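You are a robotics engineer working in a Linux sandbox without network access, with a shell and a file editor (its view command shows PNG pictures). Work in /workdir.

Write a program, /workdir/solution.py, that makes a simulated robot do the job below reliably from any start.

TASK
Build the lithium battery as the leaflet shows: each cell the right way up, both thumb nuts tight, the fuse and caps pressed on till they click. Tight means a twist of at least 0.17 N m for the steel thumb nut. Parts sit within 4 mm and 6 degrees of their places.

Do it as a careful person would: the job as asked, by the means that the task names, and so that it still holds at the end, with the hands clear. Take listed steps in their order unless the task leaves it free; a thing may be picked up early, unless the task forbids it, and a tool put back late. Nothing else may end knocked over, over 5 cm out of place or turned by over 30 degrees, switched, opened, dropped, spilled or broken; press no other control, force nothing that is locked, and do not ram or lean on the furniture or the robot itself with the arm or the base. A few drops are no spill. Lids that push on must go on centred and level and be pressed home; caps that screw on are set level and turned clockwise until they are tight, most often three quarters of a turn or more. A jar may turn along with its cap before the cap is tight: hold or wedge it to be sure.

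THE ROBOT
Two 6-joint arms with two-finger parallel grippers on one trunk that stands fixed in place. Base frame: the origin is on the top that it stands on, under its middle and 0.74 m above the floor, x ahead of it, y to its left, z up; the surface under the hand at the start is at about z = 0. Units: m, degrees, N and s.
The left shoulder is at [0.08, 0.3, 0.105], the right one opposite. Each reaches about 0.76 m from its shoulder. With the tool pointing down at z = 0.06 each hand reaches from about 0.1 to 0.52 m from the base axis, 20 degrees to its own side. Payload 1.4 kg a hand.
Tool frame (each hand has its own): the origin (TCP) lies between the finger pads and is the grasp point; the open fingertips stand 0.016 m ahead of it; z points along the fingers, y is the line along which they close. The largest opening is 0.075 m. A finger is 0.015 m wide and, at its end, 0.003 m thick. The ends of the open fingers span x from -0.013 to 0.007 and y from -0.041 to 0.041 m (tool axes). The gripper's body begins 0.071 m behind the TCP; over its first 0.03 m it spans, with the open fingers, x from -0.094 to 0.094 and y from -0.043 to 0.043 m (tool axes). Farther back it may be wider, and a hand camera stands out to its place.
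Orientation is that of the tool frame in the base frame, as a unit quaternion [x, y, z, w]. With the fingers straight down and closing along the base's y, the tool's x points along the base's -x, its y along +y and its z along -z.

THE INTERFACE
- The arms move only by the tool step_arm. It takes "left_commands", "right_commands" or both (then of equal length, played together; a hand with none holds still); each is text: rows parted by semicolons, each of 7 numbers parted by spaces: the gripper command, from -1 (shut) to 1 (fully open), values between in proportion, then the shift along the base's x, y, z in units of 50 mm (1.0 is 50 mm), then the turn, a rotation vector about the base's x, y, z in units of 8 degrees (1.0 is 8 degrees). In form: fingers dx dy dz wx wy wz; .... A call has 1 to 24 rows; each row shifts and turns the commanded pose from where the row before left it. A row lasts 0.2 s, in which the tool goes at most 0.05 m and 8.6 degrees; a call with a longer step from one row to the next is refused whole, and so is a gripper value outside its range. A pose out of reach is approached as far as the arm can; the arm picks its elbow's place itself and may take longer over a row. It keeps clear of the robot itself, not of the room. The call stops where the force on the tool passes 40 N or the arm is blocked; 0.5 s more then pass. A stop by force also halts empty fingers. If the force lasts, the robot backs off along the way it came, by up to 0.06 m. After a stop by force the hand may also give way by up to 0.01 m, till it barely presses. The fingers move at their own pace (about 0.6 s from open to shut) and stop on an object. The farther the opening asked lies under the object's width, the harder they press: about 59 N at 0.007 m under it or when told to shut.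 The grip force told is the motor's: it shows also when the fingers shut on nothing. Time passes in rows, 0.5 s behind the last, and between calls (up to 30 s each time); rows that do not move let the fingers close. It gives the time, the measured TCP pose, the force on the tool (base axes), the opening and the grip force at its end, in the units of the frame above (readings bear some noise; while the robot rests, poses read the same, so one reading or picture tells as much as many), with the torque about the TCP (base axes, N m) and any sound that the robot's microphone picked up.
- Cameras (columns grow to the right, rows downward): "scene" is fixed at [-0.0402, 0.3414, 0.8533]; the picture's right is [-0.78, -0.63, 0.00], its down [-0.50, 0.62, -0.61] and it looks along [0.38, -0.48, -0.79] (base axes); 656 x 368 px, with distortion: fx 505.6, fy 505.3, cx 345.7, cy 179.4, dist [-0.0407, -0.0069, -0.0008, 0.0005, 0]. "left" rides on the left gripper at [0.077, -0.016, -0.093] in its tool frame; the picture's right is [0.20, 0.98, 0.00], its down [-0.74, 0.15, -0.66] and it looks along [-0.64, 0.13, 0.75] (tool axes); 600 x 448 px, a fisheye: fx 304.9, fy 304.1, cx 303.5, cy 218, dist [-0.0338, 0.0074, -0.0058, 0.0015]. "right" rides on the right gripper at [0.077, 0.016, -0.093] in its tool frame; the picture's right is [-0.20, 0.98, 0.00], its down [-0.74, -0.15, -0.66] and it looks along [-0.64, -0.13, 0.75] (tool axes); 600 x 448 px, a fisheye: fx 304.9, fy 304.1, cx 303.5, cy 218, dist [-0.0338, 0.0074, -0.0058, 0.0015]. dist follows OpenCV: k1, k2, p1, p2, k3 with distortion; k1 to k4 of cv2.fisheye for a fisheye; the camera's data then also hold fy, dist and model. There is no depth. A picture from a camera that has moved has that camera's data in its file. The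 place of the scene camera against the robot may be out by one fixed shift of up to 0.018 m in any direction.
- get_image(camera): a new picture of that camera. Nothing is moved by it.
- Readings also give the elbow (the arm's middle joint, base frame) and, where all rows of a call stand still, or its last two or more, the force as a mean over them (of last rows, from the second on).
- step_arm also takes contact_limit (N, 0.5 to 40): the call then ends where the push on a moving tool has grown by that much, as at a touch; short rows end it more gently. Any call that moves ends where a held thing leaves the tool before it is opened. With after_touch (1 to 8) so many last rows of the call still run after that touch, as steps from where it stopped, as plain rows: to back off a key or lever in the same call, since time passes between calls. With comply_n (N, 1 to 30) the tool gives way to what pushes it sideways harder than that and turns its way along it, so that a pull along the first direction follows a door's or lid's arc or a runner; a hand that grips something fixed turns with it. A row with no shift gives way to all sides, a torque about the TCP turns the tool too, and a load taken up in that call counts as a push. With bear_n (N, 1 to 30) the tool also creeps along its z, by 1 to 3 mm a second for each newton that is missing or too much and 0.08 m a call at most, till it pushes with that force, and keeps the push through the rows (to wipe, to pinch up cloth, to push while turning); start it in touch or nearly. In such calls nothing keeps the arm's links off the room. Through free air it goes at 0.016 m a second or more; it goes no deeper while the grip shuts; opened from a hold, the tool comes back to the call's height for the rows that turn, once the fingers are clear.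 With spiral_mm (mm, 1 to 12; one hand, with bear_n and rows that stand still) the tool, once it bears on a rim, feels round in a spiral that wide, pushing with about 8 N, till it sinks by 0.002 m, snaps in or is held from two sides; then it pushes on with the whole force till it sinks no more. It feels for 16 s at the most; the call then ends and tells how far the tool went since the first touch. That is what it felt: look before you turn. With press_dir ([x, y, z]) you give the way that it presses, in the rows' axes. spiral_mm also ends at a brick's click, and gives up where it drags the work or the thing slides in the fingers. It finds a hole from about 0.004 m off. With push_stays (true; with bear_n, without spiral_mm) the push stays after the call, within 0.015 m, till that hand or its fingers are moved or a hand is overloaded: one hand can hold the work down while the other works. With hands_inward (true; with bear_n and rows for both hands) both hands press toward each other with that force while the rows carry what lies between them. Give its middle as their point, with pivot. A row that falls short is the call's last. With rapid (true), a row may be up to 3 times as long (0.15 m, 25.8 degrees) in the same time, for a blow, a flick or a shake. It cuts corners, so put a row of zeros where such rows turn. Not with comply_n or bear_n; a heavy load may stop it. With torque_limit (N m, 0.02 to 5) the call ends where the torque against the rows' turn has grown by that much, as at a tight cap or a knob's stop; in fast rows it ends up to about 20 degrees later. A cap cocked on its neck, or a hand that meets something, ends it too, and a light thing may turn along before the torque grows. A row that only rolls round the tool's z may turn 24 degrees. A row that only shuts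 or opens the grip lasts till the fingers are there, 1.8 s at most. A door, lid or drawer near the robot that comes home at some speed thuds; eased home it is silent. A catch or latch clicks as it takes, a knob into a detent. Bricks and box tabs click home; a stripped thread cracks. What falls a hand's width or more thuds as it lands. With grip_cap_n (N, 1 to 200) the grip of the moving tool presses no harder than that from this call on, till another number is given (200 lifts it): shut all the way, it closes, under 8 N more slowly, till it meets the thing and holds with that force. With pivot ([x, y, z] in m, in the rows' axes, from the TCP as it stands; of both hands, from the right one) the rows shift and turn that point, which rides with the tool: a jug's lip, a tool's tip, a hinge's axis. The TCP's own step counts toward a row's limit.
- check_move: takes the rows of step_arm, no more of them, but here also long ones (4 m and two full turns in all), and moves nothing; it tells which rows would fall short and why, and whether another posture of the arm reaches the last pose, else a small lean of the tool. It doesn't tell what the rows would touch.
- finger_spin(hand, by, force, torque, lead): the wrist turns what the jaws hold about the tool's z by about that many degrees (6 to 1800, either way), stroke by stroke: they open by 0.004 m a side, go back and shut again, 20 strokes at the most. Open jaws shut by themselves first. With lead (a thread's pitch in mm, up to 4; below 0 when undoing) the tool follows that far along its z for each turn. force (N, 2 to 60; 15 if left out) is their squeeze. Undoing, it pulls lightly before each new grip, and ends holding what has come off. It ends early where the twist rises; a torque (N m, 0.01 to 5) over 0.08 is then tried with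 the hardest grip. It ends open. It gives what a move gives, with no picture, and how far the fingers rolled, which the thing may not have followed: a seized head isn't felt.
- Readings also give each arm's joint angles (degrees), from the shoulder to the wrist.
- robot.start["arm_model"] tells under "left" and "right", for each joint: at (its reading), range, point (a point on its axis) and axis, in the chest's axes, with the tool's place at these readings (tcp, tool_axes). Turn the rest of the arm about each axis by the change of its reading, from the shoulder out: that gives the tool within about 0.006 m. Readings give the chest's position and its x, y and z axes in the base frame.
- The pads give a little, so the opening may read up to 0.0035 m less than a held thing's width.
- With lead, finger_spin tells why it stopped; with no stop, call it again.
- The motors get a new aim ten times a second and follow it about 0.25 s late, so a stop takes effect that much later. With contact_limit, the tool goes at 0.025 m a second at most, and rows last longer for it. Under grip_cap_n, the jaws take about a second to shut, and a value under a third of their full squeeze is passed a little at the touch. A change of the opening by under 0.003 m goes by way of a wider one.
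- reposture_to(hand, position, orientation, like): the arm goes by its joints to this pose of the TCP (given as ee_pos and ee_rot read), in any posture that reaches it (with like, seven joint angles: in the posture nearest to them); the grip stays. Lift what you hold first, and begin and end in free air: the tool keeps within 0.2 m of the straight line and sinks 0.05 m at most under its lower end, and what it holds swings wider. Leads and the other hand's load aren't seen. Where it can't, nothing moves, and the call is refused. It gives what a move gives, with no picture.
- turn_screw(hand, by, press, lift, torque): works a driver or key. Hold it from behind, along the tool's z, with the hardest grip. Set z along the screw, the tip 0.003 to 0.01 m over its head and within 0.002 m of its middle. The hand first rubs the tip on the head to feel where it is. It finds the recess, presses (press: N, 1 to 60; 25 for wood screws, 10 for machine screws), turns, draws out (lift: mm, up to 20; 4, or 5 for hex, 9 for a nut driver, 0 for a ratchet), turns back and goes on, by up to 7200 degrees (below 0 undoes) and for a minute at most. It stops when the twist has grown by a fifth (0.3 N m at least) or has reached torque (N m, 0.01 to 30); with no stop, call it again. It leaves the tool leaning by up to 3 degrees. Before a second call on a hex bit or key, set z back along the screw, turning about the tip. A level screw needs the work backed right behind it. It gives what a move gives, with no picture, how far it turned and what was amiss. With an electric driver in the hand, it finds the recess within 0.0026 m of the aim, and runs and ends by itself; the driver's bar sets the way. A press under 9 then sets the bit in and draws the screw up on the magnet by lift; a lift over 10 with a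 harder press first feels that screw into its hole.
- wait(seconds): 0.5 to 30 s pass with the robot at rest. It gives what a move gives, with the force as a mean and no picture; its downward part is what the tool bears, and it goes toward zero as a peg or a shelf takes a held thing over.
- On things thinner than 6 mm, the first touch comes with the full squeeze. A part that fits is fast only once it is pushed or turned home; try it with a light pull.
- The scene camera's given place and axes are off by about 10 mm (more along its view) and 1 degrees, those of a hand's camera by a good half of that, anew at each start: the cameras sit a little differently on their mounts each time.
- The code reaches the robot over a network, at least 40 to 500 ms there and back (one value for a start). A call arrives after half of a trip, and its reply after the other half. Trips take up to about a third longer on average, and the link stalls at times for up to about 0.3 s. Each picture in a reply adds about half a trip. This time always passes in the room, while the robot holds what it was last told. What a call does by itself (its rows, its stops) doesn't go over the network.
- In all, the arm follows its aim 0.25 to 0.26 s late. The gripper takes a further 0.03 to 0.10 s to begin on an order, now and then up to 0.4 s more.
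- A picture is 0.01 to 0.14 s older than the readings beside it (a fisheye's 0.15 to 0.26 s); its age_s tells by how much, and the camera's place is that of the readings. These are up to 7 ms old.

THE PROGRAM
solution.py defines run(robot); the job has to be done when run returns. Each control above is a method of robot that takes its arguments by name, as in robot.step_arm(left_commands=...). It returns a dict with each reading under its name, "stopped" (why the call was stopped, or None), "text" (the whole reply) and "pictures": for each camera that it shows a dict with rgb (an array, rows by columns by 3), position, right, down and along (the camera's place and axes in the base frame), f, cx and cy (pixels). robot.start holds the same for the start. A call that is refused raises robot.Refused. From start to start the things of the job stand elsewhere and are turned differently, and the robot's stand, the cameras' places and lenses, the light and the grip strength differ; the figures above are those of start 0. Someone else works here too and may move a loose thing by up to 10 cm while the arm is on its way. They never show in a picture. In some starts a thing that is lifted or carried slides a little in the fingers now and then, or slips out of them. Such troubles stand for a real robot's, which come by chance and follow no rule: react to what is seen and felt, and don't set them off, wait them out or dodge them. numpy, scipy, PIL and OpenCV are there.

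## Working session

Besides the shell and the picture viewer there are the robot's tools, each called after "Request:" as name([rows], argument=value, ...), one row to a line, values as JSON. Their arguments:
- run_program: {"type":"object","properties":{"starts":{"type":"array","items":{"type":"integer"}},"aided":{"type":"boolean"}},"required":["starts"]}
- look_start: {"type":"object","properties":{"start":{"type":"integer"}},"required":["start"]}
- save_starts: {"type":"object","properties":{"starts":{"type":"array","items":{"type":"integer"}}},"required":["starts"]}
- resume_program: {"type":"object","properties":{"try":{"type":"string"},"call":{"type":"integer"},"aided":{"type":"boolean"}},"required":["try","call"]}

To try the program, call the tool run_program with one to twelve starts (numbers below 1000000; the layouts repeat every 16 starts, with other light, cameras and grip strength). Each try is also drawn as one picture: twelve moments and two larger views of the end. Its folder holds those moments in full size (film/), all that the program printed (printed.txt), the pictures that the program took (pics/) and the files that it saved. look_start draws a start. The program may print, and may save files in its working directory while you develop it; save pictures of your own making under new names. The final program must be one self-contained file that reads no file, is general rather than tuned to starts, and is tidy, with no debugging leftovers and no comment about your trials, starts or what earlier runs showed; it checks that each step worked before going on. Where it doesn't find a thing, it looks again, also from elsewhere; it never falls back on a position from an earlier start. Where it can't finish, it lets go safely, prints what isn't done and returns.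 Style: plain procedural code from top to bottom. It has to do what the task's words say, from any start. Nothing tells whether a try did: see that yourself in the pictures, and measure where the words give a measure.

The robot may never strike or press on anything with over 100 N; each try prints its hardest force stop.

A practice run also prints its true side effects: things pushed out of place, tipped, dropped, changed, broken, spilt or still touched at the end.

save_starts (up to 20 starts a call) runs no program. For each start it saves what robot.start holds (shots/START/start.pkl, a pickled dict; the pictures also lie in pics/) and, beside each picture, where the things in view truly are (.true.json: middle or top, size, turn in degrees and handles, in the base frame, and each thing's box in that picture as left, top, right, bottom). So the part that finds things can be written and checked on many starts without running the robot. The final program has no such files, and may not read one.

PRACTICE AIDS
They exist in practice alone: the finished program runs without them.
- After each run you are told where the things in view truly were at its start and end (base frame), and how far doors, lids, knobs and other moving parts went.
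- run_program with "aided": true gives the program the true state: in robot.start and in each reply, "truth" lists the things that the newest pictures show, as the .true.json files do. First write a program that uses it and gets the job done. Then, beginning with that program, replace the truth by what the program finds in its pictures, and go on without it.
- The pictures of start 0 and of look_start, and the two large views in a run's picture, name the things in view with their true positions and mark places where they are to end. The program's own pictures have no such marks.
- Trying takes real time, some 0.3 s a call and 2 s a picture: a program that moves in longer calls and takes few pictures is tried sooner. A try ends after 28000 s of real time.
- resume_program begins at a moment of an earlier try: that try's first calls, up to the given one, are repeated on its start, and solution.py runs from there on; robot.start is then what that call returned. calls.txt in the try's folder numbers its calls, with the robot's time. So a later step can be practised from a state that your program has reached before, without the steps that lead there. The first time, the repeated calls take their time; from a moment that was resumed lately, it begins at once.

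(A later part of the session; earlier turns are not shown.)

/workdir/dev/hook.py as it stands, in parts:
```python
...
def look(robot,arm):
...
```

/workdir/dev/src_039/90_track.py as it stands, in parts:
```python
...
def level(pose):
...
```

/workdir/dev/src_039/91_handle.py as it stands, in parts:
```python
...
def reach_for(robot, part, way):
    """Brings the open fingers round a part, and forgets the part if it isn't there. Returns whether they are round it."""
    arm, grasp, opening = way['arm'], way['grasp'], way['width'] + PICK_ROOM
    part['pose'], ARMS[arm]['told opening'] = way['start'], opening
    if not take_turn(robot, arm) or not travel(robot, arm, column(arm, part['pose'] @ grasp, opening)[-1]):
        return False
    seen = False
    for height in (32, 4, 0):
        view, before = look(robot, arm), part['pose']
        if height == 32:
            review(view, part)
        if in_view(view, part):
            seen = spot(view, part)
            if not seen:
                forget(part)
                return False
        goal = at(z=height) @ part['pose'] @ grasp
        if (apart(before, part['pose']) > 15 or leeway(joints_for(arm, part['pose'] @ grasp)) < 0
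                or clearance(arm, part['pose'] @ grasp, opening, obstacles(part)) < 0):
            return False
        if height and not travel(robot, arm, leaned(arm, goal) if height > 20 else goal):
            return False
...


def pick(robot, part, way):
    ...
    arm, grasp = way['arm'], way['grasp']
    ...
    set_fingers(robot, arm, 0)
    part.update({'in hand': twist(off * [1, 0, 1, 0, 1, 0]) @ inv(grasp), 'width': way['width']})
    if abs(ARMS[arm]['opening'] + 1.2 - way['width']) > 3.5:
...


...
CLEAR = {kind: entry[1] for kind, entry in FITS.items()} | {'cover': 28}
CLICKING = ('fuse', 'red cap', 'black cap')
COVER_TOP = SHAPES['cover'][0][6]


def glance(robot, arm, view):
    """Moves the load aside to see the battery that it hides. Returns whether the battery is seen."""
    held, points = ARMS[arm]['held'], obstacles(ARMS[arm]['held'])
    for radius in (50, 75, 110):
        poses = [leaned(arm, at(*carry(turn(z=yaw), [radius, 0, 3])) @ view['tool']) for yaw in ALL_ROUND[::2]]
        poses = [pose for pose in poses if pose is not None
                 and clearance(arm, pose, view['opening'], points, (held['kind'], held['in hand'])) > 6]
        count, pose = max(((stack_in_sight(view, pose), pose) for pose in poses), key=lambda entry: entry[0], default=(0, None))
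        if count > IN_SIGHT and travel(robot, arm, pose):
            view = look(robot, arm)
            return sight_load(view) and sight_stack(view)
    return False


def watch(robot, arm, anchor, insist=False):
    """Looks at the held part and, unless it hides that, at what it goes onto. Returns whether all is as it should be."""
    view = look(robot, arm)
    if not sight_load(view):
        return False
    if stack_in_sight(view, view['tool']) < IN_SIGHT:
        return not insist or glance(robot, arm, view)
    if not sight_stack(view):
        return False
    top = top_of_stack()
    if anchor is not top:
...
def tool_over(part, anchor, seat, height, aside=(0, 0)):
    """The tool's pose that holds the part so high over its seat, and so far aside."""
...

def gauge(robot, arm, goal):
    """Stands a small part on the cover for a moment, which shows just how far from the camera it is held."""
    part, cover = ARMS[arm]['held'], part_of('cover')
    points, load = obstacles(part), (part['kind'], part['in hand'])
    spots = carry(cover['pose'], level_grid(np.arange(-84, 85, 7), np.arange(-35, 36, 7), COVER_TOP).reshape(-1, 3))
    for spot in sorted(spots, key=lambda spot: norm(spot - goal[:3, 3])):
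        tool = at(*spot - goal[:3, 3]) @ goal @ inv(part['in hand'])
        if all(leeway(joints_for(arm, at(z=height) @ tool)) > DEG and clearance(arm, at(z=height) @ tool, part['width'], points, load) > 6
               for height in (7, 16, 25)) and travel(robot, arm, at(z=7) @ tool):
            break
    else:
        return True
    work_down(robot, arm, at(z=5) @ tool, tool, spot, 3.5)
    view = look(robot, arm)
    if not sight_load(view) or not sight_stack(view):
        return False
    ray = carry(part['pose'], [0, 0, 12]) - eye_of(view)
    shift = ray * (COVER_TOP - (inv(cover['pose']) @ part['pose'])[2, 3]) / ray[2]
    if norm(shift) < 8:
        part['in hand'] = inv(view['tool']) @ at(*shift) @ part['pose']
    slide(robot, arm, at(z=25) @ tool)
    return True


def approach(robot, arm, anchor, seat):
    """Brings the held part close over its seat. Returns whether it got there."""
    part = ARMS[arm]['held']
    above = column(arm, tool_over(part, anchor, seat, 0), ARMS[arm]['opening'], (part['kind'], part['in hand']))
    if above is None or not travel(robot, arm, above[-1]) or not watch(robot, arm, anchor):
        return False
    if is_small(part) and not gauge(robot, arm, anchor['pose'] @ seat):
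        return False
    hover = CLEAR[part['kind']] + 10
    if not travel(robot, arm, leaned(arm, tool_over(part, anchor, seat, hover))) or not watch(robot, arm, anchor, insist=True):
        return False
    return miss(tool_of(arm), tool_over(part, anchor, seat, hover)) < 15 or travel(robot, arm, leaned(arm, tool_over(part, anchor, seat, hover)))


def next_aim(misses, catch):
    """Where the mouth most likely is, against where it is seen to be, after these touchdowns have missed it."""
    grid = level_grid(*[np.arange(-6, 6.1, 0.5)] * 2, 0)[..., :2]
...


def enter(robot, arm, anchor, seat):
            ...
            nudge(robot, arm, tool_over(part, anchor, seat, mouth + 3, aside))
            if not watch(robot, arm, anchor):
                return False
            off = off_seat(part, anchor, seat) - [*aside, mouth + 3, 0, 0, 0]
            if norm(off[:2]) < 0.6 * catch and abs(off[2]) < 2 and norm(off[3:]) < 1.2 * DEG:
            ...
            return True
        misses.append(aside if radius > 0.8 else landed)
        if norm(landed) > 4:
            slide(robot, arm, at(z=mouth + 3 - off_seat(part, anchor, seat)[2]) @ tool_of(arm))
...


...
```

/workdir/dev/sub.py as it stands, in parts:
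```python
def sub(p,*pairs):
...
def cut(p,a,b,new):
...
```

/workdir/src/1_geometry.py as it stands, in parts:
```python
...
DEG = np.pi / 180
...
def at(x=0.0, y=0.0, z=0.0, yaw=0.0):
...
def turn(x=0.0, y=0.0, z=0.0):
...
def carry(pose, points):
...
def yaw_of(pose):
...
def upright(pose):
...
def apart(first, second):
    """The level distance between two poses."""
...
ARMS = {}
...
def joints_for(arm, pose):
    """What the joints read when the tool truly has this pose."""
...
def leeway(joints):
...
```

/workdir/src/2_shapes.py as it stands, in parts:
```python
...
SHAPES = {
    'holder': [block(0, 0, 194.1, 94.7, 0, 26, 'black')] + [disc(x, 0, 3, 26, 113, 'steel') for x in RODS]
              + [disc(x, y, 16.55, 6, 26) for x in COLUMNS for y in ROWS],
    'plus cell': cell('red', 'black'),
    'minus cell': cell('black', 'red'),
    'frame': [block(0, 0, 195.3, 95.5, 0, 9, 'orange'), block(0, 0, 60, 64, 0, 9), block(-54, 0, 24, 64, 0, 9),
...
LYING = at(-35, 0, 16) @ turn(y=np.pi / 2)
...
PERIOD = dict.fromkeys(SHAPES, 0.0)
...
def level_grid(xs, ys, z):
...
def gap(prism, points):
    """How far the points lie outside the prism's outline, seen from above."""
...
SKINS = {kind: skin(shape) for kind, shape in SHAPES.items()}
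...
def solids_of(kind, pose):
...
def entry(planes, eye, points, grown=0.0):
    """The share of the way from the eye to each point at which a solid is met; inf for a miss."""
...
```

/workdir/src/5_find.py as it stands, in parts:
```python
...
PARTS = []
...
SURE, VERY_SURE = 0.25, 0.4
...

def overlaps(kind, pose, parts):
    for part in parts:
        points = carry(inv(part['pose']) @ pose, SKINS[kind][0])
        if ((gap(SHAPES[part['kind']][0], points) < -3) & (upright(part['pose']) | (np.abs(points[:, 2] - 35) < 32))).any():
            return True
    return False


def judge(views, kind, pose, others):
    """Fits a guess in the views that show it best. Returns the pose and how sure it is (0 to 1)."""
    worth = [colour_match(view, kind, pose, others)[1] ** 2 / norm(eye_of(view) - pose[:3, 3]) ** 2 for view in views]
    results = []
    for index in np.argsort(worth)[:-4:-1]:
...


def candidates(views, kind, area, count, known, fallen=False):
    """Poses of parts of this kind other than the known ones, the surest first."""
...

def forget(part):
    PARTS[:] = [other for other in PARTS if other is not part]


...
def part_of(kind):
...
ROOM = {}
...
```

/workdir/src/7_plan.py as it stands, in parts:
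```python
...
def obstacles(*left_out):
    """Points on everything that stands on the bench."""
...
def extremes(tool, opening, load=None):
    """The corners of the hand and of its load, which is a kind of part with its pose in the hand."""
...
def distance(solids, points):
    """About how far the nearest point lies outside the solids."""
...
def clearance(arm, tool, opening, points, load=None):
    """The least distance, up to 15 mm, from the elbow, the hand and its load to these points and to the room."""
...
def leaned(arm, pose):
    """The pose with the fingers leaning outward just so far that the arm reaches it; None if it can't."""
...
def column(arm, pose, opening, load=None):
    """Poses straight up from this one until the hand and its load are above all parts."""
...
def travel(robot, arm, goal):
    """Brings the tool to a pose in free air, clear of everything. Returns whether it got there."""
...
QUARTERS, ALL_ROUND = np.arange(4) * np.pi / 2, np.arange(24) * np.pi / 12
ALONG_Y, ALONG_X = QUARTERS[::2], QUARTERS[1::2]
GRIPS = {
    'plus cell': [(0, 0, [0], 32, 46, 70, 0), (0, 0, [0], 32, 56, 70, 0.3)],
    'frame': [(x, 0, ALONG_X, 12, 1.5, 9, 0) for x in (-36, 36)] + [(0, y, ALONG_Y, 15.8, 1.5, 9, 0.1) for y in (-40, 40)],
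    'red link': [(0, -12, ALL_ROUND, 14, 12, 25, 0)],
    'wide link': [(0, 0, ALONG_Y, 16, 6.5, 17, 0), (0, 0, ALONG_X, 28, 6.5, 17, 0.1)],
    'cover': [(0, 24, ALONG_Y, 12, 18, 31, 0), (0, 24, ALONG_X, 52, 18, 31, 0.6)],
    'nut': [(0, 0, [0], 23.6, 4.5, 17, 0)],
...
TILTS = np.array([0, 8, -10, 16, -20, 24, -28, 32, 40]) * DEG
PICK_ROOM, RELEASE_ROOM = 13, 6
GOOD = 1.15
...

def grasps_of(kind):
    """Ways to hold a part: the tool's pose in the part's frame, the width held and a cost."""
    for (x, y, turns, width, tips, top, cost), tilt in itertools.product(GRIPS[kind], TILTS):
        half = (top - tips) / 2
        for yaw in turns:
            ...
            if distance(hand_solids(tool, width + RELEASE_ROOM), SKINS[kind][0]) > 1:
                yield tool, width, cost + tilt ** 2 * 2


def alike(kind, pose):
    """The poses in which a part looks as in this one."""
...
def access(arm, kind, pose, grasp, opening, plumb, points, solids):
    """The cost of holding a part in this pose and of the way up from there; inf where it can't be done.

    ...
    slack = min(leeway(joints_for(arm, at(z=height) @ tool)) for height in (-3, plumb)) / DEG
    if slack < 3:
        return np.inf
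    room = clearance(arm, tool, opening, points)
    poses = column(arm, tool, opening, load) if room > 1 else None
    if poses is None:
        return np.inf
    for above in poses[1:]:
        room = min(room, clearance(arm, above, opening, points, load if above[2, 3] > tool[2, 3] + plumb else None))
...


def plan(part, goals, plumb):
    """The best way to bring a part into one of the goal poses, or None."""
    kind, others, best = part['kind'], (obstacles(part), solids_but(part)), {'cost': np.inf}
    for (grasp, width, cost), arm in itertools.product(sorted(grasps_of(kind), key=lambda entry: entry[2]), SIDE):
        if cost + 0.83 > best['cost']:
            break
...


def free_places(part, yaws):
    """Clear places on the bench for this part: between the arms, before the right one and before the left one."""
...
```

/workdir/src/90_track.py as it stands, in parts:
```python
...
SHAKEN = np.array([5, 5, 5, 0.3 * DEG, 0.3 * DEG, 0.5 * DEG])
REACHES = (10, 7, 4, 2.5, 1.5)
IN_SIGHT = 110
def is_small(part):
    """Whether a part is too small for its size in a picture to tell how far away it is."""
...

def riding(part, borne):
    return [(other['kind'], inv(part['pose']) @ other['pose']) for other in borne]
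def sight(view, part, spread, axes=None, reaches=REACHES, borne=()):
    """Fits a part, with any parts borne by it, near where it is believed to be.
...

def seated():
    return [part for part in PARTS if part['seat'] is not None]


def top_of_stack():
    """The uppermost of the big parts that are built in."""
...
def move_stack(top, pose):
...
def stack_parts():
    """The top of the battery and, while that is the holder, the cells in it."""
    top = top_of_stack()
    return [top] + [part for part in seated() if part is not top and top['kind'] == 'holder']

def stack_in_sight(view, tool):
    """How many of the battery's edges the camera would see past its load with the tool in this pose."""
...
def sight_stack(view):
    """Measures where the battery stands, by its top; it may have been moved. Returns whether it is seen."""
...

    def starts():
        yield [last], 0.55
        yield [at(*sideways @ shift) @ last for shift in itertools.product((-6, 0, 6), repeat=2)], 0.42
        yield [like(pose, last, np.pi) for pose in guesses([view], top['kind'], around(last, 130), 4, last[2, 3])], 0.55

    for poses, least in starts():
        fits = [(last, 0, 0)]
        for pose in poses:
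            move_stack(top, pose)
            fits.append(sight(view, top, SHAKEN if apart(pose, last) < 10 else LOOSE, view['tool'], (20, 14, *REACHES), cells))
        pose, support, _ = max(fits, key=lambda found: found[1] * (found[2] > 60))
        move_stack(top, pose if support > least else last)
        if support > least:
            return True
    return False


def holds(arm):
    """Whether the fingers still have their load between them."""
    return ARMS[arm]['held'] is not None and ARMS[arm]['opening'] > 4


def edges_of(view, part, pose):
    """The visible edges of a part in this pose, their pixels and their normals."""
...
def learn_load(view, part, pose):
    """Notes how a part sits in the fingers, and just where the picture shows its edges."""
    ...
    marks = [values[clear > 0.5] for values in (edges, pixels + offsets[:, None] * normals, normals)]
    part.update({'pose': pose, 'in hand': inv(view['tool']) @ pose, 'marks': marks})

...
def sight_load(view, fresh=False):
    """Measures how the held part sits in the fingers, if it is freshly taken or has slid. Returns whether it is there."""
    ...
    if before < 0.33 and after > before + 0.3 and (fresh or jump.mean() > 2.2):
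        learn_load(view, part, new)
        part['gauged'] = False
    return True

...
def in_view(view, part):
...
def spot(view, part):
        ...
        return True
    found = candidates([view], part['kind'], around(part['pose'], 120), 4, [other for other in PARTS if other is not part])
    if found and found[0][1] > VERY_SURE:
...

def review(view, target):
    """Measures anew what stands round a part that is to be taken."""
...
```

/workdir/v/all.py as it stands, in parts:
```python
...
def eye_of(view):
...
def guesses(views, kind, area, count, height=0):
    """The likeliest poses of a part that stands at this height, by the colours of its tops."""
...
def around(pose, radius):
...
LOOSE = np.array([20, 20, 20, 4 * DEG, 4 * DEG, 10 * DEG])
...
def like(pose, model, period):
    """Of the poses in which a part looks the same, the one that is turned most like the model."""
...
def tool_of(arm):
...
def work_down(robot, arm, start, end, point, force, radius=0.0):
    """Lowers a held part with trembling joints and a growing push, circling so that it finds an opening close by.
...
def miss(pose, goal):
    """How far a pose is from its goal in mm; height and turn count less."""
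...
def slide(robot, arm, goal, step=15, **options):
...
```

```bash
cd /workdir; cat src/93_task.py dev/full.py dev/mk.py dev/sub.py dev/lib.py dev/pl.py dev/lg.sh
```

```text
# ---------------------------------------------------------------- when a part is not where it was

def search(robot, arm, place):
    """Looks for the missing parts, first round a place and then all over the bench. Returns whether all are found."""
    (x, y), middle, views = place[:2, 3], part_of('holder')['pose'][1, 3], []
    stations = [(arm, None)] + [(own, (x + dx, y + dy, yaw * DEG)) for own in sorted(SIDE, key=lambda own: own != arm)
                                for dx, dy, yaw in ((30, 0, 0), (0, -60, -60), (0, 60, 60))]
    stations += [(own, (x, middle + y, yaw * DEG)) for own in STATIONS for x, y, yaw in STATIONS[own]]
    for own, station in stations:
        if not any(map(missing, NEEDED)):
            return True
        pose = station and over(own, *station)
        if station is None or (take_turn(robot, own) and travel(robot, own, pose)):
            views.append(look(robot, own))
            find_parts(views[-1:], NEEDED, BARE_BENCH, VERY_SURE)
    find_parts(views, NEEDED, BARE_BENCH)
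    return not any(map(missing, NEEDED))


def free_hand(robot, arm):
    """Stands what the hand still holds on the bench, or forgets where that is if it has lost it, and draws the hand up."""
    part = ARMS[arm]['held']
    if holds(arm):
        rise(robot, arm)
        grasp, others = inv(part['in hand']), (obstacles(part), solids_but(part))
        places = [(access(arm, part['kind'], pose, grasp, part['width'] + PICK_ROOM, 10, *others), pose)
                  for place in free_places(part, [0]) for pose in (place @ at(yaw=yaw) for yaw in ALL_ROUND)]
        cost, pose = min(places, key=lambda entry: entry[0], default=(np.inf, None))
        if cost < np.inf and set_down(robot, arm, pose):
            part = None
    if ARMS[arm]['held'] is not None and not holds(arm):
        let_go(robot, arm, PICK_ROOM)
    if part is not None and ARMS[arm]['held'] is None:
        forget(part)
    rise(robot, arm)


# ---------------------------------------------------------------- the job

def choose(kind, seat):
    """A loose part of this kind and the way to its seat or, where that is awkward, to a better place on the bench."""
    anchor = part_of(FITS[kind][0])
    goals, plumb = [at(*anchor['pose'][:2, 3], anchor['seat'][2, 3], yaw_of(anchor['pose'])) @ seat], CLEAR[kind] + 8
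    ways = []
    for part in sorted((part for part in PARTS if part['kind'] == kind and part['seat'] is None), key=lambda part: -remoteness(part['pose'])):
        ways.append((plan(part, goals, plumb) or {'cost': np.inf}, part))
        if ways[-1][0]['cost'] < 1.4:
            break
    way, part = min(ways, key=lambda entry: entry[0]['cost'])
    if way['cost'] < np.inf:
        way['seat'] = seat @ inv(goals[0]) @ way['end']
    for _, other in ways:
        relay = way['cost'] > 1.7 and other.get('moves', 0) < 2 and plan_relay(other, goals, plumb)
        if relay and relay['cost'] + 0.3 < way['cost']:
            way, part = relay, other
    return part, way


def remoteness(pose):
    return min(norm(pose[:2, 3] - foot(arm)[:2]) for arm in SIDE)


def came_out(robot, arm, part):
    """Whether a part that was put into its seat turns up on the bench."""
    forget(part)
    if search(robot, arm, part['pose']):
        return True
    PARTS.append(part)
    return False


def put_in(robot, arm, seat, turned):
    """Puts the held part into its seat, turned as the hand can do it. Returns whether it is seen to sit there."""
    part = ARMS[arm]['held']
    anchor = part_of(FITS[part['kind']][0])
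    HEARD.clear()
    for _ in range(2):
        if all(step(robot, arm, anchor, turned) for step in (approach, enter, push_home)):
            return leave(robot, arm, anchor, seat) or not came_out(robot, arm, part)
        if not holds(arm):
            break
        nudge(robot, arm, tool_of(arm), touching=True)
        rise(robot, arm)
    return False


def build_in(robot, kind, seat):
    """Fetches a part of this kind and puts it into a seat, trying again if that goes wrong. Returns whether it is in."""
    FAILED.clear()
    for _ in range(8):
        part, way = choose(kind, seat)
        if way['cost'] == np.inf:
            return False
        arm = way['arm']
        if pick(robot, part, way):
            if 'seat' in way and put_in(robot, arm, seat, way['seat']):
                return True
            if 'seat' not in way and set_down(robot, arm, way['end']):
                part['moves'] = part.get('moves', 0) + 1
                continue
        FAILED.append((kind, arm, way['grasp']))
        place = tool_of(arm)
        free_hand(robot, arm)
        if ARMS[arm]['held'] is not None or not search(robot, arm, place):
            return False
    return False


def steps():
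    """The leaflet's steps in their order: a name and the seats that are filled in it."""
    wells = [('plus cell' if x in COLUMNS[::2] else 'minus cell', at(x, y, 6)) for x in COLUMNS for y in ROWS]
    wells.sort(key=lambda well: -remoteness(part_of('holder')['pose'] @ well[1]))
    return [('cells', wells), ('frame', [('frame', at(z=76))]),
            ('links', [('wide link', at()), ('red link', at(-54)), ('black link', at(54))]),
            ('cover', [('cover', at(z=85))]), ('nuts', [('nut', at(x, 0, 105.7)) for x in RODS]),
            ('fuse', [('fuse', at(0, -20, COVER_TOP))]), ('caps', [(kind, at(0, -12, 24.8)) for kind in ('red cap', 'black cap')])]


def build(robot, undone):
    """Works through the steps, striking each off the list once it is done."""
    if not survey(robot):
        print('Not all parts were found.')
        return
    for name, seats in steps():
        for kind, seat in seats:
            if not build_in(robot, kind, seat):
                print(f'A {kind} could not be put in.')
                return
        if name == 'nuts' and not fasten(robot, *[part for part in PARTS if part['kind'] == 'nut']):
            print('The nuts could not be tightened.')
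            return
        undone.remove(name)


def run(robot):
    undone = ['cells', 'frame', 'links', 'cover', 'nuts', 'fuse', 'caps']
    begin(robot)
    build(robot, undone)
    for arm in SIDE:
        park(robot, arm)
    print('Not done: ' + ', '.join(undone) if undone else 'The battery is built.')
VERB=[1]
def spy(name,level,fmt):
    f=globals()[name]
    def g(*a,**k):
        r=f(*a,**k)
        if VERB[0]>=level: print('  '*level+name,fmt(r,*a,**k),'@%d'%CALLS[0])
        return r
    globals()[name]=g
spy('sight',3,lambda r,v,p,*a,**k:'%s %s s%.2f n%d'%(p['kind'],show(inv(p['pose'])@r[0]),r[1],r[2]))
spy('height_over',2,lambda r,p,A,s:'%.1f %s'%(r,show(inv(A['pose']@s)@p['pose'])));spy('sight_stack',3,lambda r,*a:'%s %s'%(r,show(part_of('holder')['pose'])));spy('glance',1,lambda r,*a:r)
spy('pick',1,lambda r,robot,p,w:'%s %s %s c%.2f tilt%.0f w%.1f %s'%(r,p['kind'],w['arm'],w['cost'],np.arcsin(w['grasp'][2,0])/DEG,ARMS[w['arm']]['opening'],show(p['in hand']@w['grasp']) if r else ''))
for n in('approach','enter','push_home','leave','set_down'): spy(n,1,lambda r,*a:r)
def F(robot,arm): return np.array(robot.last[arm+'_contact_force'])
def xfetch(robot,p,seats):
    A=part_of(FITS[p['kind']][0]);up=FITS[p['kind']][1]+8
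    G=[at(*A['pose'][:2,3],A['seat'][2,3],yaw_of(A['pose']))@s for s in seats];w=plan(p,G,up)
    if not w or w['cost']>1.7:
        r=plan_relay(p,G,up);print('relay',w and w['cost'],r and r['cost'])
        if r and (not w or r['cost']+.3<w['cost']): assert pick(robot,p,r);set_down(robot,r['arm'],r['end']);w=plan(p,G,up)
    k=np.argmin([apart(g,w['end']) for g in G]);seat=seats[k]@inv(G[k])@w['end']
    assert pick(robot,p,w);assert approach(robot,w['arm'],A,seat);p['to']=seat;p['arm']=w['arm'];mark('hover '+p['kind'])
    return w['arm'],A,seat
def xall(robot,p,seats):
    a=xfetch(robot,p,seats);assert enter(robot,*a);assert push_home(robot,*a);leave(robot,*a);mark('placed '+p['kind'])
spy('gauge',1,lambda r,robot,arm,g:'%s %s'%(r,show(ARMS[arm]['held']['in hand'])[:3]))
spy('next_aim',2,lambda r,m,c:r if m else '')
for n in('search','free_hand','reach_for','tighten'): spy(n,1,lambda r,*a:r)
spy('run_nut',1,lambda r,robot,n,s,a:'%s %s %.1f range %.0f'%(r,s['arm'],a/TURN,(s['last']-s['first'])/DEG))
spy('survey',1,lambda r,*a:'%s %s'%(r,[(p['kind'],*p['pose'][:2,3].round().astype(int).tolist()) for p in PARTS]))
_bi=build_in
def build_in(robot,kind,seat):
    mark('begin '+kind);LIMIT[0]=CALLS[0]+220;return _bi(robot,kind,seat)
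_fa=fasten
def fasten(*a):
    mark('fasten');LIMIT[0]=CALLS[0]+500;return _fa(*a)
spy('swing_to',2,lambda r,robot,n,s,a,*x,**k:'%.0f->%.0f T%.2f'%(a/DEG,angle_of(n,s)/DEG,r[s['arm']+'_wrist_torque'][2]) if k else '-')
_nu=nudge;_wa=watch
def watch(robot,arm,anchor,insist=False):
    r=_wa(robot,arm,anchor,insist);p=ARMS[arm]['held']
    if not r: print('    watch False holds',holds(arm),'@%d'%CALLS[0])
    elif SEAT: print('      off',show(inv(anchor['pose']@SEAT[0])@p['pose']),'F',np.array(robot.last[arm+'_contact_force']),'@%d'%CALLS[0])
    return r
SEAT=[];_pi=put_in
def put_in(robot,arm,seat,turned):
    SEAT[:]=[turned];mark('put '+ARMS[arm]['held']['kind']);return _pi(robot,arm,seat,turned)
_sl=sight_load
def sight_load(view,fresh=False):
    p=ARMS[view['arm']]['held'];b=p['in hand'];r=_sl(view,fresh)
    if not fresh and p['in hand'] is not b: print('    SLID',show(inv(b)@p['in hand']),'z%.0f'%p['pose'][2,3],'@%d'%CALLS[0])
    return r
def dev(robot):
    VERB[0]=2;main(robot);mark('end')
# mk.py exp.py [run tag [k]]: solution.py = src + hooks + experiment (+ state at a mark of an earlier run)
import sys,glob,pickle,base64,zlib
src=''.join(open(f).read() for f in sorted(glob.glob('/workdir/src/[0-9]*.py')))
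if len(sys.argv)>1:
    src=src.replace('def run(robot)','def main(robot)')+'\n'+open('/workdir/dev/hook.py').read()+'\n'+open(sys.argv[1]).read()
    if len(sys.argv)>2:
        L=[e for e in pickle.load(open(glob.glob('/workdir/runs/%s*'%sys.argv[2])[0]+'/log.pkl','rb')) if e['tag']==sys.argv[3]]
        s=L[int(sys.argv[4]) if len(sys.argv)>4 else 0]['state'];print('resume at call',s['calls'])
        src+='\nSTATE=%r\n'%base64.b64encode(zlib.compress(pickle.dumps(s)))
open('/workdir/solution.py','w').write(src)
def sub(p,*pairs):
    p='/workdir/'+p;s=open(p).read()
    for a,b in pairs:
        assert s.count(a)==1,(p,s.count(a),a)
        s=s.replace(a,b)
    open(p,'w').write(s)
def cut(p,a,b,new):
    p='/workdir/'+p;s=open(p).read();i=s.index(a);j=s.index(b,i+1) if b else len(s)
    open(p,'w').write(s[:i]+new+s[j:])
import glob,pickle,sys,os,time
sys.path.insert(0,'/workdir/dev')
exec(compile(''.join(open(f).read() for f in sorted(glob.glob('/workdir/src/[0-9]*.py'))),'/workdir/v/all.py','exec'))
open('/workdir/v/all.py','w').write(''.join(open(f).read() for f in sorted(glob.glob('/workdir/src/[0-9]*.py'))))
from sheet import sheet
np.set_printoptions(suppress=True,linewidth=200,precision=2)
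SETS=sorted(glob.glob('/workdir/runs/00[78]_start*'),key=lambda s:int(s.split('start')[1])%16)
def reset():
    for a in SIDE: ARMS[a]=dict(errors=np.zeros(8),mount=GIVEN_MOUNT[a].copy())
def rgb(view): return (255*np.clip(view['light'],0,1)**(0.75/2.2)).astype(np.uint8)
def draw(view,items,s=2,crop=None,others=()):
    im=cv2.resize(rgb(view),None,fx=s,fy=s,interpolation=cv2.INTER_CUBIC);U=[]
    for it in items:
        kind,pose=it[:2]
        E=visible_edges(view,kind,pose,others)
        if not len(E): continue
        u=project(view,carry(pose,E[:,:3]));U.append(u)
        for p in (u+0.5)*s-0.5: cv2.circle(im,tuple((p*16).round().astype(int)),14,it[2] if len(it)>2 else (0,255,0),-1,cv2.LINE_AA,4)
    if crop is not None and U:
        u=np.vstack(U);a=np.maximum(u.min(0)-crop,0).astype(int)*s;b=(u.max(0)+crop).astype(int)*s;im=im[a[1]:b[1],a[0]:b[0]]
    return im[::-1,::-1]
def show(M):
    v=untwist(M);return np.r_[v[:3],v[3:]/DEG]
def load(run):
    return pickle.load(open(glob.glob('/workdir/runs/%s*'%run)[0]+'/log.pkl','rb'))
def restore(e):
    import copy
    s=copy.deepcopy(e['state']);ARMS.update(s['ARMS']);PARTS[:]=s['PARTS'];ROOM.clear();ROOM.update(s['ROOM'])
    if 'pic' in e:
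        p=dict(e['pic']);p['rgb']=cv2.imdecode(p['rgb'],1);return make_view(e['arm'],p,ARMS[e['arm']]['opening'])
def pics(run): return [e for e in load(run) if 'pic' in e]
# pl.py layouts... : dry run of the planner
exec(open('/workdir/dev/lib.py').read())
S=pickle.load(open('/workdir/v/states.pkl','rb'))
def tag(w): return '%s%.1f/%d'%(w['arm'][0],w['cost'],round(np.arcsin(w['grasp'][2,0])/DEG))
def go(k):
    restore({'state':S[k]});t=time.time();o='L%d'%k
    if 'blocked_later' in globals():
        for part,way in blocked_later(): o+=' [early %s %s]'%(part['kind'],tag(way));part['pose']=way['end']
    for name,seats in steps():
        for kind,seat in seats:
            for _ in range(4):
                part,way=choose(kind,seat)
                if way['cost']==np.inf: o+=' FAIL-'+kind;break
                if 'seat' in way:
                    if way['cost']>1.7: o+=' %s:%s'%(kind,tag(way))
                    break
                o+=' (%s %s)'%(part['kind'],tag(way));part['pose']=way['end'];part['moves']=part.get('moves',0)+1
            A=part_of(FITS[kind][0]);part.update(seat=A['seat']@seat,pose=A['pose']@seat)
        if name=='nuts':
            for n in [p for p in PARTS if p['kind']=='nut']:
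                s=plan_strokes(n);o+=' st%d'%((s['last']-s['first'])/DEG) if s else ' NOSTROKE'
    print(o,'t%.0f'%(time.time()-t),flush=True)
if __name__=='__main__':
    from multiprocessing import Pool
    Pool(2).map(go,[int(a) for a in sys.argv[1:]] or range(16),1)
#!/bin/bash
# lg.sh run [last n lines] [v]: compact log
f=$(ls -d /workdir/runs/$1*|head -1)/out.txt
if [ -z "$3" ]; then grep -v "next_aim\|approach True\|reach_for True\|enter True\|push_home True\|leave True\|swing_to\|^      off\|head pan\|# put" $f; else grep -v "head pan\|next_aim  @\|swing_to -" $f; fi | cut -c1-${W:-125} | tail -${2:-1000}
```

```bash
cd /workdir; cat > /tmp/ed1.py <<'EOF'
exec(open('/workdir/dev/sub.py').read())
cut('src/5_find.py','def overlaps','def judge','''def overlaps(kind, pose, parts):
    """Whether a part in this pose would take up the place of one of these; a fallen cell may rest on a flat one."""
    for part in parts:
        base, points = SHAPES[part['kind']][0], carry(inv(part['pose']) @ pose, SKINS[kind][0])
        if not upright(pose) or not upright(part['pose']):
            points = points[(points[:, 2] > 3) & (points[:, 2] < base[6] - 3)]
        if (gap(base, points) < -3).any():
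            return True
    return False


''')
sub('src/5_find.py',('''def forget(part):''','''def loose():
    return [part for part in PARTS if part['seat'] is None]


def seated():
    return [part for part in PARTS if part['seat'] is not None]


def forget(part):'''))
sub('src/90_track.py',('''def seated():
    return [part for part in PARTS if part['seat'] is not None]


''',''))
cut('src/90_track.py','    def starts():','def holds','''    def starts():
        yield [last]
        yield [at(*sideways @ shift) @ last for shift in itertools.product((-6, 0, 6), repeat=2)]
        yield [like(pose, last, np.pi) for pose in guesses([view], top['kind'], around(last, 130), 4, last[2, 3])]

    best, most = last, 0
    for poses in starts():
        to_beat = 1.15 * most
        for start in poses:
            move_stack(top, start)
            spread = SHAKEN if apart(start, last) < 10 else LOOSE
            pose, support, count = sight(view, top, spread, view['tool'], (20, 14, *REACHES), cells)
            support *= min(1, count / 60) * (1 if apart(pose, last) < 20 or support > 0.5 else 0)
            if support > max(most, to_beat):
                best, most = pose, support
        if most > 0.55:
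            break
    seen = most > (0.32 if top['kind'] == 'holder' else 0.42)
    move_stack(top, best if seen else last)
    return seen


''')
cut('src/90_track.py','    found = candidates([view], part','def review','''    others = [other for other in PARTS if other is not part]
    found = candidates([view], part['kind'], around(part['pose'], 120), 4, others, not upright(part['pose']))
    if not found or found[0][1] < VERY_SURE:
        return False
    part['pose'] = min(alike(part['kind'], level(found[0][0])), key=lambda pose: miss(pose, part['pose']))
    return True


''')
cut('src/90_track.py','def review',None,'''def review(view, place, target=None):
    """Measures anew what stands round a place, but for one part. Returns the parts that are no longer seen there."""
    near = [part for part in loose() if part is not target and apart(part['pose'], place) < 150]
    gone = [part for part in near if in_view(view, part) and not spot(view, part)]
    if apart(top_of_stack()['pose'], place) < 220 and stack_in_sight(view, view['tool']) > 2 * IN_SIGHT:
        sight_stack(view)
    return gone
''')
sub('src/90_track.py',('''def riding(''','''def is_link(part):
    return part['kind'].endswith('link')


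def riding('''))
# planner
sub('src/7_plan.py',
("""    'frame': [(x, 0, ALONG_X""","""    'lying cell': [(0, 0, [0], 32, 44, 62, 0)],
    'frame': [(x, 0, ALONG_X"""),
("""(0, 24, ALONG_X, 52, 18, 31, 0.6)],""","""(0, 24, ALONG_X, 52, 18, 31, 0.6),
              (0, -20, ALONG_Y, 22.6, 16, 22.6, 0.5), (0, -20, ALONG_X, 27.7, 16, 22.6, 0.5)],"""),
("""PICK_ROOM, RELEASE_ROOM""","""# A fallen cell is held aslant, so that the hand clears the bench both while it lies and once it stands.
SLANTS = np.array([56, -56, -48, 64, -64, 90, -90]) * DEG
PICK_ROOM, RELEASE_ROOM"""),
("def grasps_of(kind):","def grasps_of(kind, fallen=False):"),
("""    for (x, y, turns, width, tips, top, cost), tilt in itertools.product(GRIPS[kind], TILTS):
""","""    grips, tilts = (GRIPS['lying cell'], SLANTS) if fallen else (GRIPS[kind], TILTS)
    for (x, y, turns, width, tips, top, cost), tilt in itertools.product(grips, tilts):
"""),
("cost + tilt ** 2 * 2","cost + (0 if fallen else 2 * tilt ** 2)"),
("""    if slack < 3:
        return np.inf
    room = clearance(arm, tool, opening, points)
    poses = column(arm, tool, opening, load) if room > 1 else None
    if poses is None:
        return np.inf
""","""    if slack < 3 or abs(tool[2, 1]) > 0.2:
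        return np.inf
    room = clearance(arm, tool, opening, points)
    poses = column(arm, tool, opening, load) if room > 1 else None
    if poses is None:
        return np.inf
    if distance(ROOM.values(), extremes(tool, opening, load)) < 8:
        plumb = np.inf
"""),
("""    for (grasp, width, cost), arm in itertools.product(sorted(grasps_of(kind), key=lambda entry: entry[2]), SIDE):
""","""    grasps = sorted(grasps_of(kind, not upright(part['pose'])), key=lambda entry: entry[2])
    for (grasp, width, cost), arm in itertools.product(grasps, SIDE):
"""))
cut('src/7_plan.py','def free_places',None,'''def free_places(part, rests, margin=32):
    """Clear places on the bench for a part that rests in these ways: between the arms, and before each of them."""
    points = obstacles(part)
    grid = level_grid(np.arange(140, 440, 20), np.arange(-440, 300, 20), 0).reshape(-1, 3)
    for ideal, rest in itertools.product(((240, 0, 0), (300, -230, 0), (300, 200, 0)), rests):
        for spot in sorted(grid, key=lambda spot: norm(spot - ideal))[:120]:
            pose = at(*spot) @ rest
            if (distance(solids_of(part['kind'], pose), points) > margin
                    and distance(ROOM.values(), carry(pose, SKINS[part['kind']][0])) > 40):
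                yield pose
                break


def rests_of(part, yaw):
    """Some ways in which a part can stand, turned about so."""
    return [at(yaw=yaw + turned * DEG) for turned in ((0, -60, 60) if PERIOD[part['kind']] else (0,))]


def plan_relay(part, rests, goals, plumb):
    """The way to a place on the bench from which a part is taken better, with the cost of the harder leg; or None."""
    best, stand = {'cost': np.inf}, part['pose']
    for pose in list(free_places(part, rests)):
        part['pose'] = pose
        second = plan(part, goals, plumb)
        part['pose'] = stand
        first = second and second['cost'] < best['cost'] and plan(part, [pose], 10)
        if first and max(second['cost'], first['cost'] - 0.6) < best['cost']:
            best = {**first, 'cost': max(second['cost'], first['cost'] - 0.6)}
        if best['cost'] < GOOD:
            break
    return best if best['cost'] < np.inf else None


def plan_rescue(cell):
    """The way to stand a fallen cell up again or else to lay it down where that can be done; or None."""
    stands = list(free_places(cell, [at()], 50)) + list(free_places(cell, [at()]))
    rests = [at(yaw=yaw * DEG) @ LYING for yaw in (180, 130, -130)]
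    return plan(cell, stands, 10) or plan_relay(cell, rests, stands, 10)


def hemmed_in(part, pose):
    """Whether the battery, once it has grown, would hinder taking a part from this pose."""
    kind, battery = part['kind'], level(part_of('holder')['pose']) @ at(z=-15 if is_link(part) else 0)
    others = carry(battery, SKINS['battery'][0]), solids_of('battery', battery)
    return distance(solids_of(kind, pose), others[0]) < 70 and not any(
        cost + access(arm, kind, start, grasp, width + PICK_ROOM, 20, *others) < 1.2
        for grasp, width, cost in grasps_of(kind) for arm in SIDE for start in alike(kind, pose))


def plan_aside(part):
    """The way to a roomy place on the bench, or None."""
    for margin in (60, 32):
        places = [pose for pose in free_places(part, rests_of(part, yaw_of(part['pose'])), margin)
                  if apart(pose, part['pose']) > 50 and not hemmed_in(part, pose)]
        way = places and plan(part, places, 10)
        if way:
            return way
    return None
''')
# handling
sub('src/91_handle.py',
("            review(view, part)\n","            review(view, part['pose'], part)\n"),
("""@ inv(grasp), 'width': way['width']})""","""@ inv(grasp), 'width': way['width'], 'home': part['pose']})"""),
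("COVER_TOP = SHAPES['cover'][0][6]\n",""))
cut('src/91_handle.py','def glance','    top = top_of_stack()\n    if anchor','''def glance(robot, arm, view):
    """Moves the load aside to see the battery that it hides. Returns False if the battery isn't seen where it should be."""
    held, points, count, best = ARMS[arm]['held'], obstacles(ARMS[arm]['held']), 45, None
    for radius in (50, 75, 110):
        for yaw in ALL_ROUND[::2]:
            pose = leaned(arm, at(*carry(turn(z=yaw), [radius, 0, 3])) @ view['tool'])
            if pose is not None and clearance(arm, pose, view['opening'], points, (held['kind'], held['in hand'])) > 6:
                count, best = max((count, best), (stack_in_sight(view, pose), pose), key=lambda entry: entry[0])
        if count > IN_SIGHT:
            break
    if not travel(robot, arm, best):
        return True
    view = look(robot, arm)
    return sight_load(view) and (sight_stack(view) or count < IN_SIGHT)


def watch(robot, arm, anchor, insist=False):
    """Looks at the held part and, unless it hides that, at what it goes onto. Returns whether all is as it should be."""
    view = look(robot, arm)
    if not sight_load(view):
        return False
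    if stack_in_sight(view, view['tool']) < IN_SIGHT or not sight_stack(view):
        return not insist or glance(robot, arm, view)
''')
cut('src/91_handle.py','def gauge','def next_aim','''def gauge(robot, arm, goal):
    """Stands a low part on the battery for a moment, beside its seat, which shows just how far from the camera it is held."""
    part, top = ARMS[arm]['held'], top_of_stack()
    points, load, roof = obstacles(part), (part['kind'], part['in hand']), top['pose'] @ at(z=SHAPES[top['kind']][0][6])
    spots = level_grid(np.arange(-84, 85, 7), np.arange(-35, 36, 7), 0).reshape(-1, 3)
    aside = np.abs(spots - carry(inv(roof), goal[:3, 3]))[:, :2]
    spots = carry(roof, spots[np.all((aside > 4.5) & (aside < 20), axis=1)] if is_link(part) else spots)
    part['gauged'] = True
    for spot in sorted(spots, key=lambda spot: norm(spot - goal[:3, 3])):
        tools = [at(*spot - goal[:3, 3] + [0, 0, height]) @ goal @ inv(part['in hand']) for height in (0, 7, 16, 25)]
        if all(leeway(joints_for(arm, tool)) > DEG and clearance(arm, tool, part['width'], points, load) > 6
               for tool in tools[1:]) and travel(robot, arm, tools[1]):
            break
    else:
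        return True
    work_down(robot, arm, at(z=5) @ tools[0], tools[0], spot, 3.5)
    view = look(robot, arm)
    if not sight_load(view):
        return False
    if sight_stack(view):
        ray = carry(part['pose'], [0, 0, 12]) - eye_of(view)
        shift = ray * (SHAPES[top['kind']][0][6] - (inv(top['pose']) @ part['pose'])[2, 3]) / ray[2]
        if norm(shift) < 10:
            part['in hand'] = inv(view['tool']) @ at(*shift) @ part['pose']
    part['gauged'] = True
    slide(robot, arm, tools[-1])
    return True


def needs_gauging(part):
    return (is_small(part) or is_link(part)) and not part['gauged']


def approach(robot, arm, anchor, seat):
    """Brings the held part close over its seat. Returns whether it got there and, as it is held, can go on."""
    part = ARMS[arm]['held']
    above = column(arm, tool_over(part, anchor, seat, 0), ARMS[arm]['opening'], (part['kind'], part['in hand']))
    if above is None or not travel(robot, arm, above[-1]) or not watch(robot, arm, anchor):
        return False
    if needs_gauging(part) and not gauge(robot, arm, anchor['pose'] @ seat):
        return False
    hover = CLEAR[part['kind']] + 10
    if not travel(robot, arm, leaned(arm, tool_over(part, anchor, seat, hover))) or not watch(robot, arm, anchor, insist=True):
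        return False
    over_seat, in_seat = (tool_over(part, anchor, seat, height) for height in (hover, 0))
    if leeway(joints_for(arm, in_seat)) < 0 or clearance(arm, in_seat, part['width'] + RELEASE_ROOM, obstacles(part)) < -1:
        return False
    return miss(tool_of(arm), over_seat) < 15 or travel(robot, arm, leaned(arm, over_seat))


''')
sub('src/91_handle.py',
("""            if not watch(robot, arm, anchor):
                return False
            off = off_seat""","""            if not watch(robot, arm, anchor) or needs_gauging(part):
                return False
            off = off_seat"""),
("""        misses.append(aside if radius > 0.8 else landed)
""","""        if needs_gauging(part):
            return False
        misses.append(aside if radius > 0.8 else landed)
"""))
sub('src/90_track.py',
("""        learn_load(view, part, new)
        part['gauged'] = False
""","""        learn_load(view, part, new)
"""),
("'marks': marks})","'marks': marks, 'gauged': False})"))
EOF
python3 /tmp/ed1.py; grep -n "COVER_TOP" src/*.py; cat dev/hook.py; ls dev runs | head -120 | tr '\n' ' '
```

```text
src/93_task.py:118:            ('fuse', [('fuse', at(0, -20, COVER_TOP))]), ('caps', [(kind, at(0, -12, 24.8)) for kind in ('red cap', 'black cap')])]
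# ---- development hooks (not part of the final program)
import builtins
OUT=[]
def print(*a,**k): OUT.append(' '.join(map(str,a)))
import pickle,copy,time,base64,zlib,traceback
np.set_printoptions(suppress=True,linewidth=220,precision=1)
LIMIT=[1e9];TAIL=4;LOG=[];CALLS=[0];NP=[0];T0=time.time()
def show(M):
    v=untwist(M);return np.r_[v[:3],v[3:]/DEG]
class Wrap:
    def __init__(s,r): s.r=r;s.start=r.start;s.Refused=r.Refused
    def __getattr__(s,n):
        def f(**k):
            assert CALLS[0]<LIMIT[0],'dev limit'
            r=getattr(s.r,n)(**k);CALLS[0]+=1
            if n=='get_image': NP[0]+=1;s.pic=r['pictures'][k['camera']]
            else:
                s.last=r
                if r.get('stopped'): print('  STOP@%d'%CALLS[0],r['stopped'])
                for l in r['text'].split('\n'):
                    if not l.startswith(('t:','left','right','chest','stop')) and l.strip(): print('  TEXT@%d'%CALLS[0],l[:300])
            return r
        return f
def state(): return copy.deepcopy(dict(ARMS=ARMS,PARTS=PARTS,ROOM=ROOM,BARE=BARE_BENCH,FAILED=FAILED,calls=CALLS[0]))
_look=look
def look(robot,arm):
    import sys
    v=_look(robot,arm);p=dict(robot.pic);p['rgb']=cv2.imencode('.png',p['rgb'])[1]
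    LOG.append(dict(tag=sys._getframe(1).f_code.co_name,arm=arm,pic=p,state=state()));return v
def mark(tag):
    LOG.append(dict(tag=tag,state=state()));print('# %s call %d pic %d t %.0f cpu %.0f'%(tag,CALLS[0],sum('pic' in e for e in LOG),time.time()-T0,time.process_time()))
def run(robot):
    w=Wrap(robot)
    try:
        if 'STATE' in globals():
            s=pickle.loads(zlib.decompress(base64.b64decode(STATE)));ARMS.update(s['ARMS']);PARTS[:]=s['PARTS'];ROOM.update(s['ROOM']);CALLS[0]=s['calls'];BARE_BENCH[:]=s.get('BARE',BENCH);FAILED[:]=s.get('FAILED',[])
            for a in ARMS.values(): a.setdefault('aim',a['joints']+PLAY*a['heading'])
        dev(w)
    except Exception: print(traceback.format_exc()[-1500:])
    open('out.txt','w').write('\n'.join(OUT)+'\n');builtins.print('\n'.join(l[:200] for l in OUT[-TAIL:]))
    pickle.dump(LOG,open('log.pkl','wb'))
dev: base.py dims.py e1.py e10.py e11.py e2.py e3.py e4.py e5.py e6.py e7.py e8.py e9.py fit0.py full.py hook.py kin.py lg.sh lib.py map.py mk.py moved.py multi.py pl.py redo.py sheet.py sl.py sl2.py src_039 st.py sub.py t1.py t10.py t11.py t2.py t3.py t4.py t5.py t6.py t7.py t8.py t9.py vw.py x0.py  runs: 002_start0 004_start4 005_start0 006_start4 007_start16 007_start17 007_start18 007_start19 007_start21 007_start22 007_start23 007_start24 008_start25 008_start27 008_start28 008_start29 008_start30 008_start31 008_start32 008_start33 008_start34 008_start35 008_start38 008_start40 009_start0 009_start1 009_start2 010_start0 010_start1 011_start0 011_start1 012_start0 012_start1 013_start0 014_start0 015_start0 016_start0 017_start0 018_start0 019_start0 020_start1 021_start0 022_start0 023_start0 024_start0 025_start0 026_start0 027_start0 028_start0 029_start0 030_start0 031_start0 032_start0 033_start0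 034_start0 035_start0 036_start0 037_start48 037_start49 037_start50 038_start48 038_start52 038_start53 038_start58 039_start65 039_start66 039_start67 039_start68 039_start69 039_start70 039_start71 039_start72 039_start73 
```

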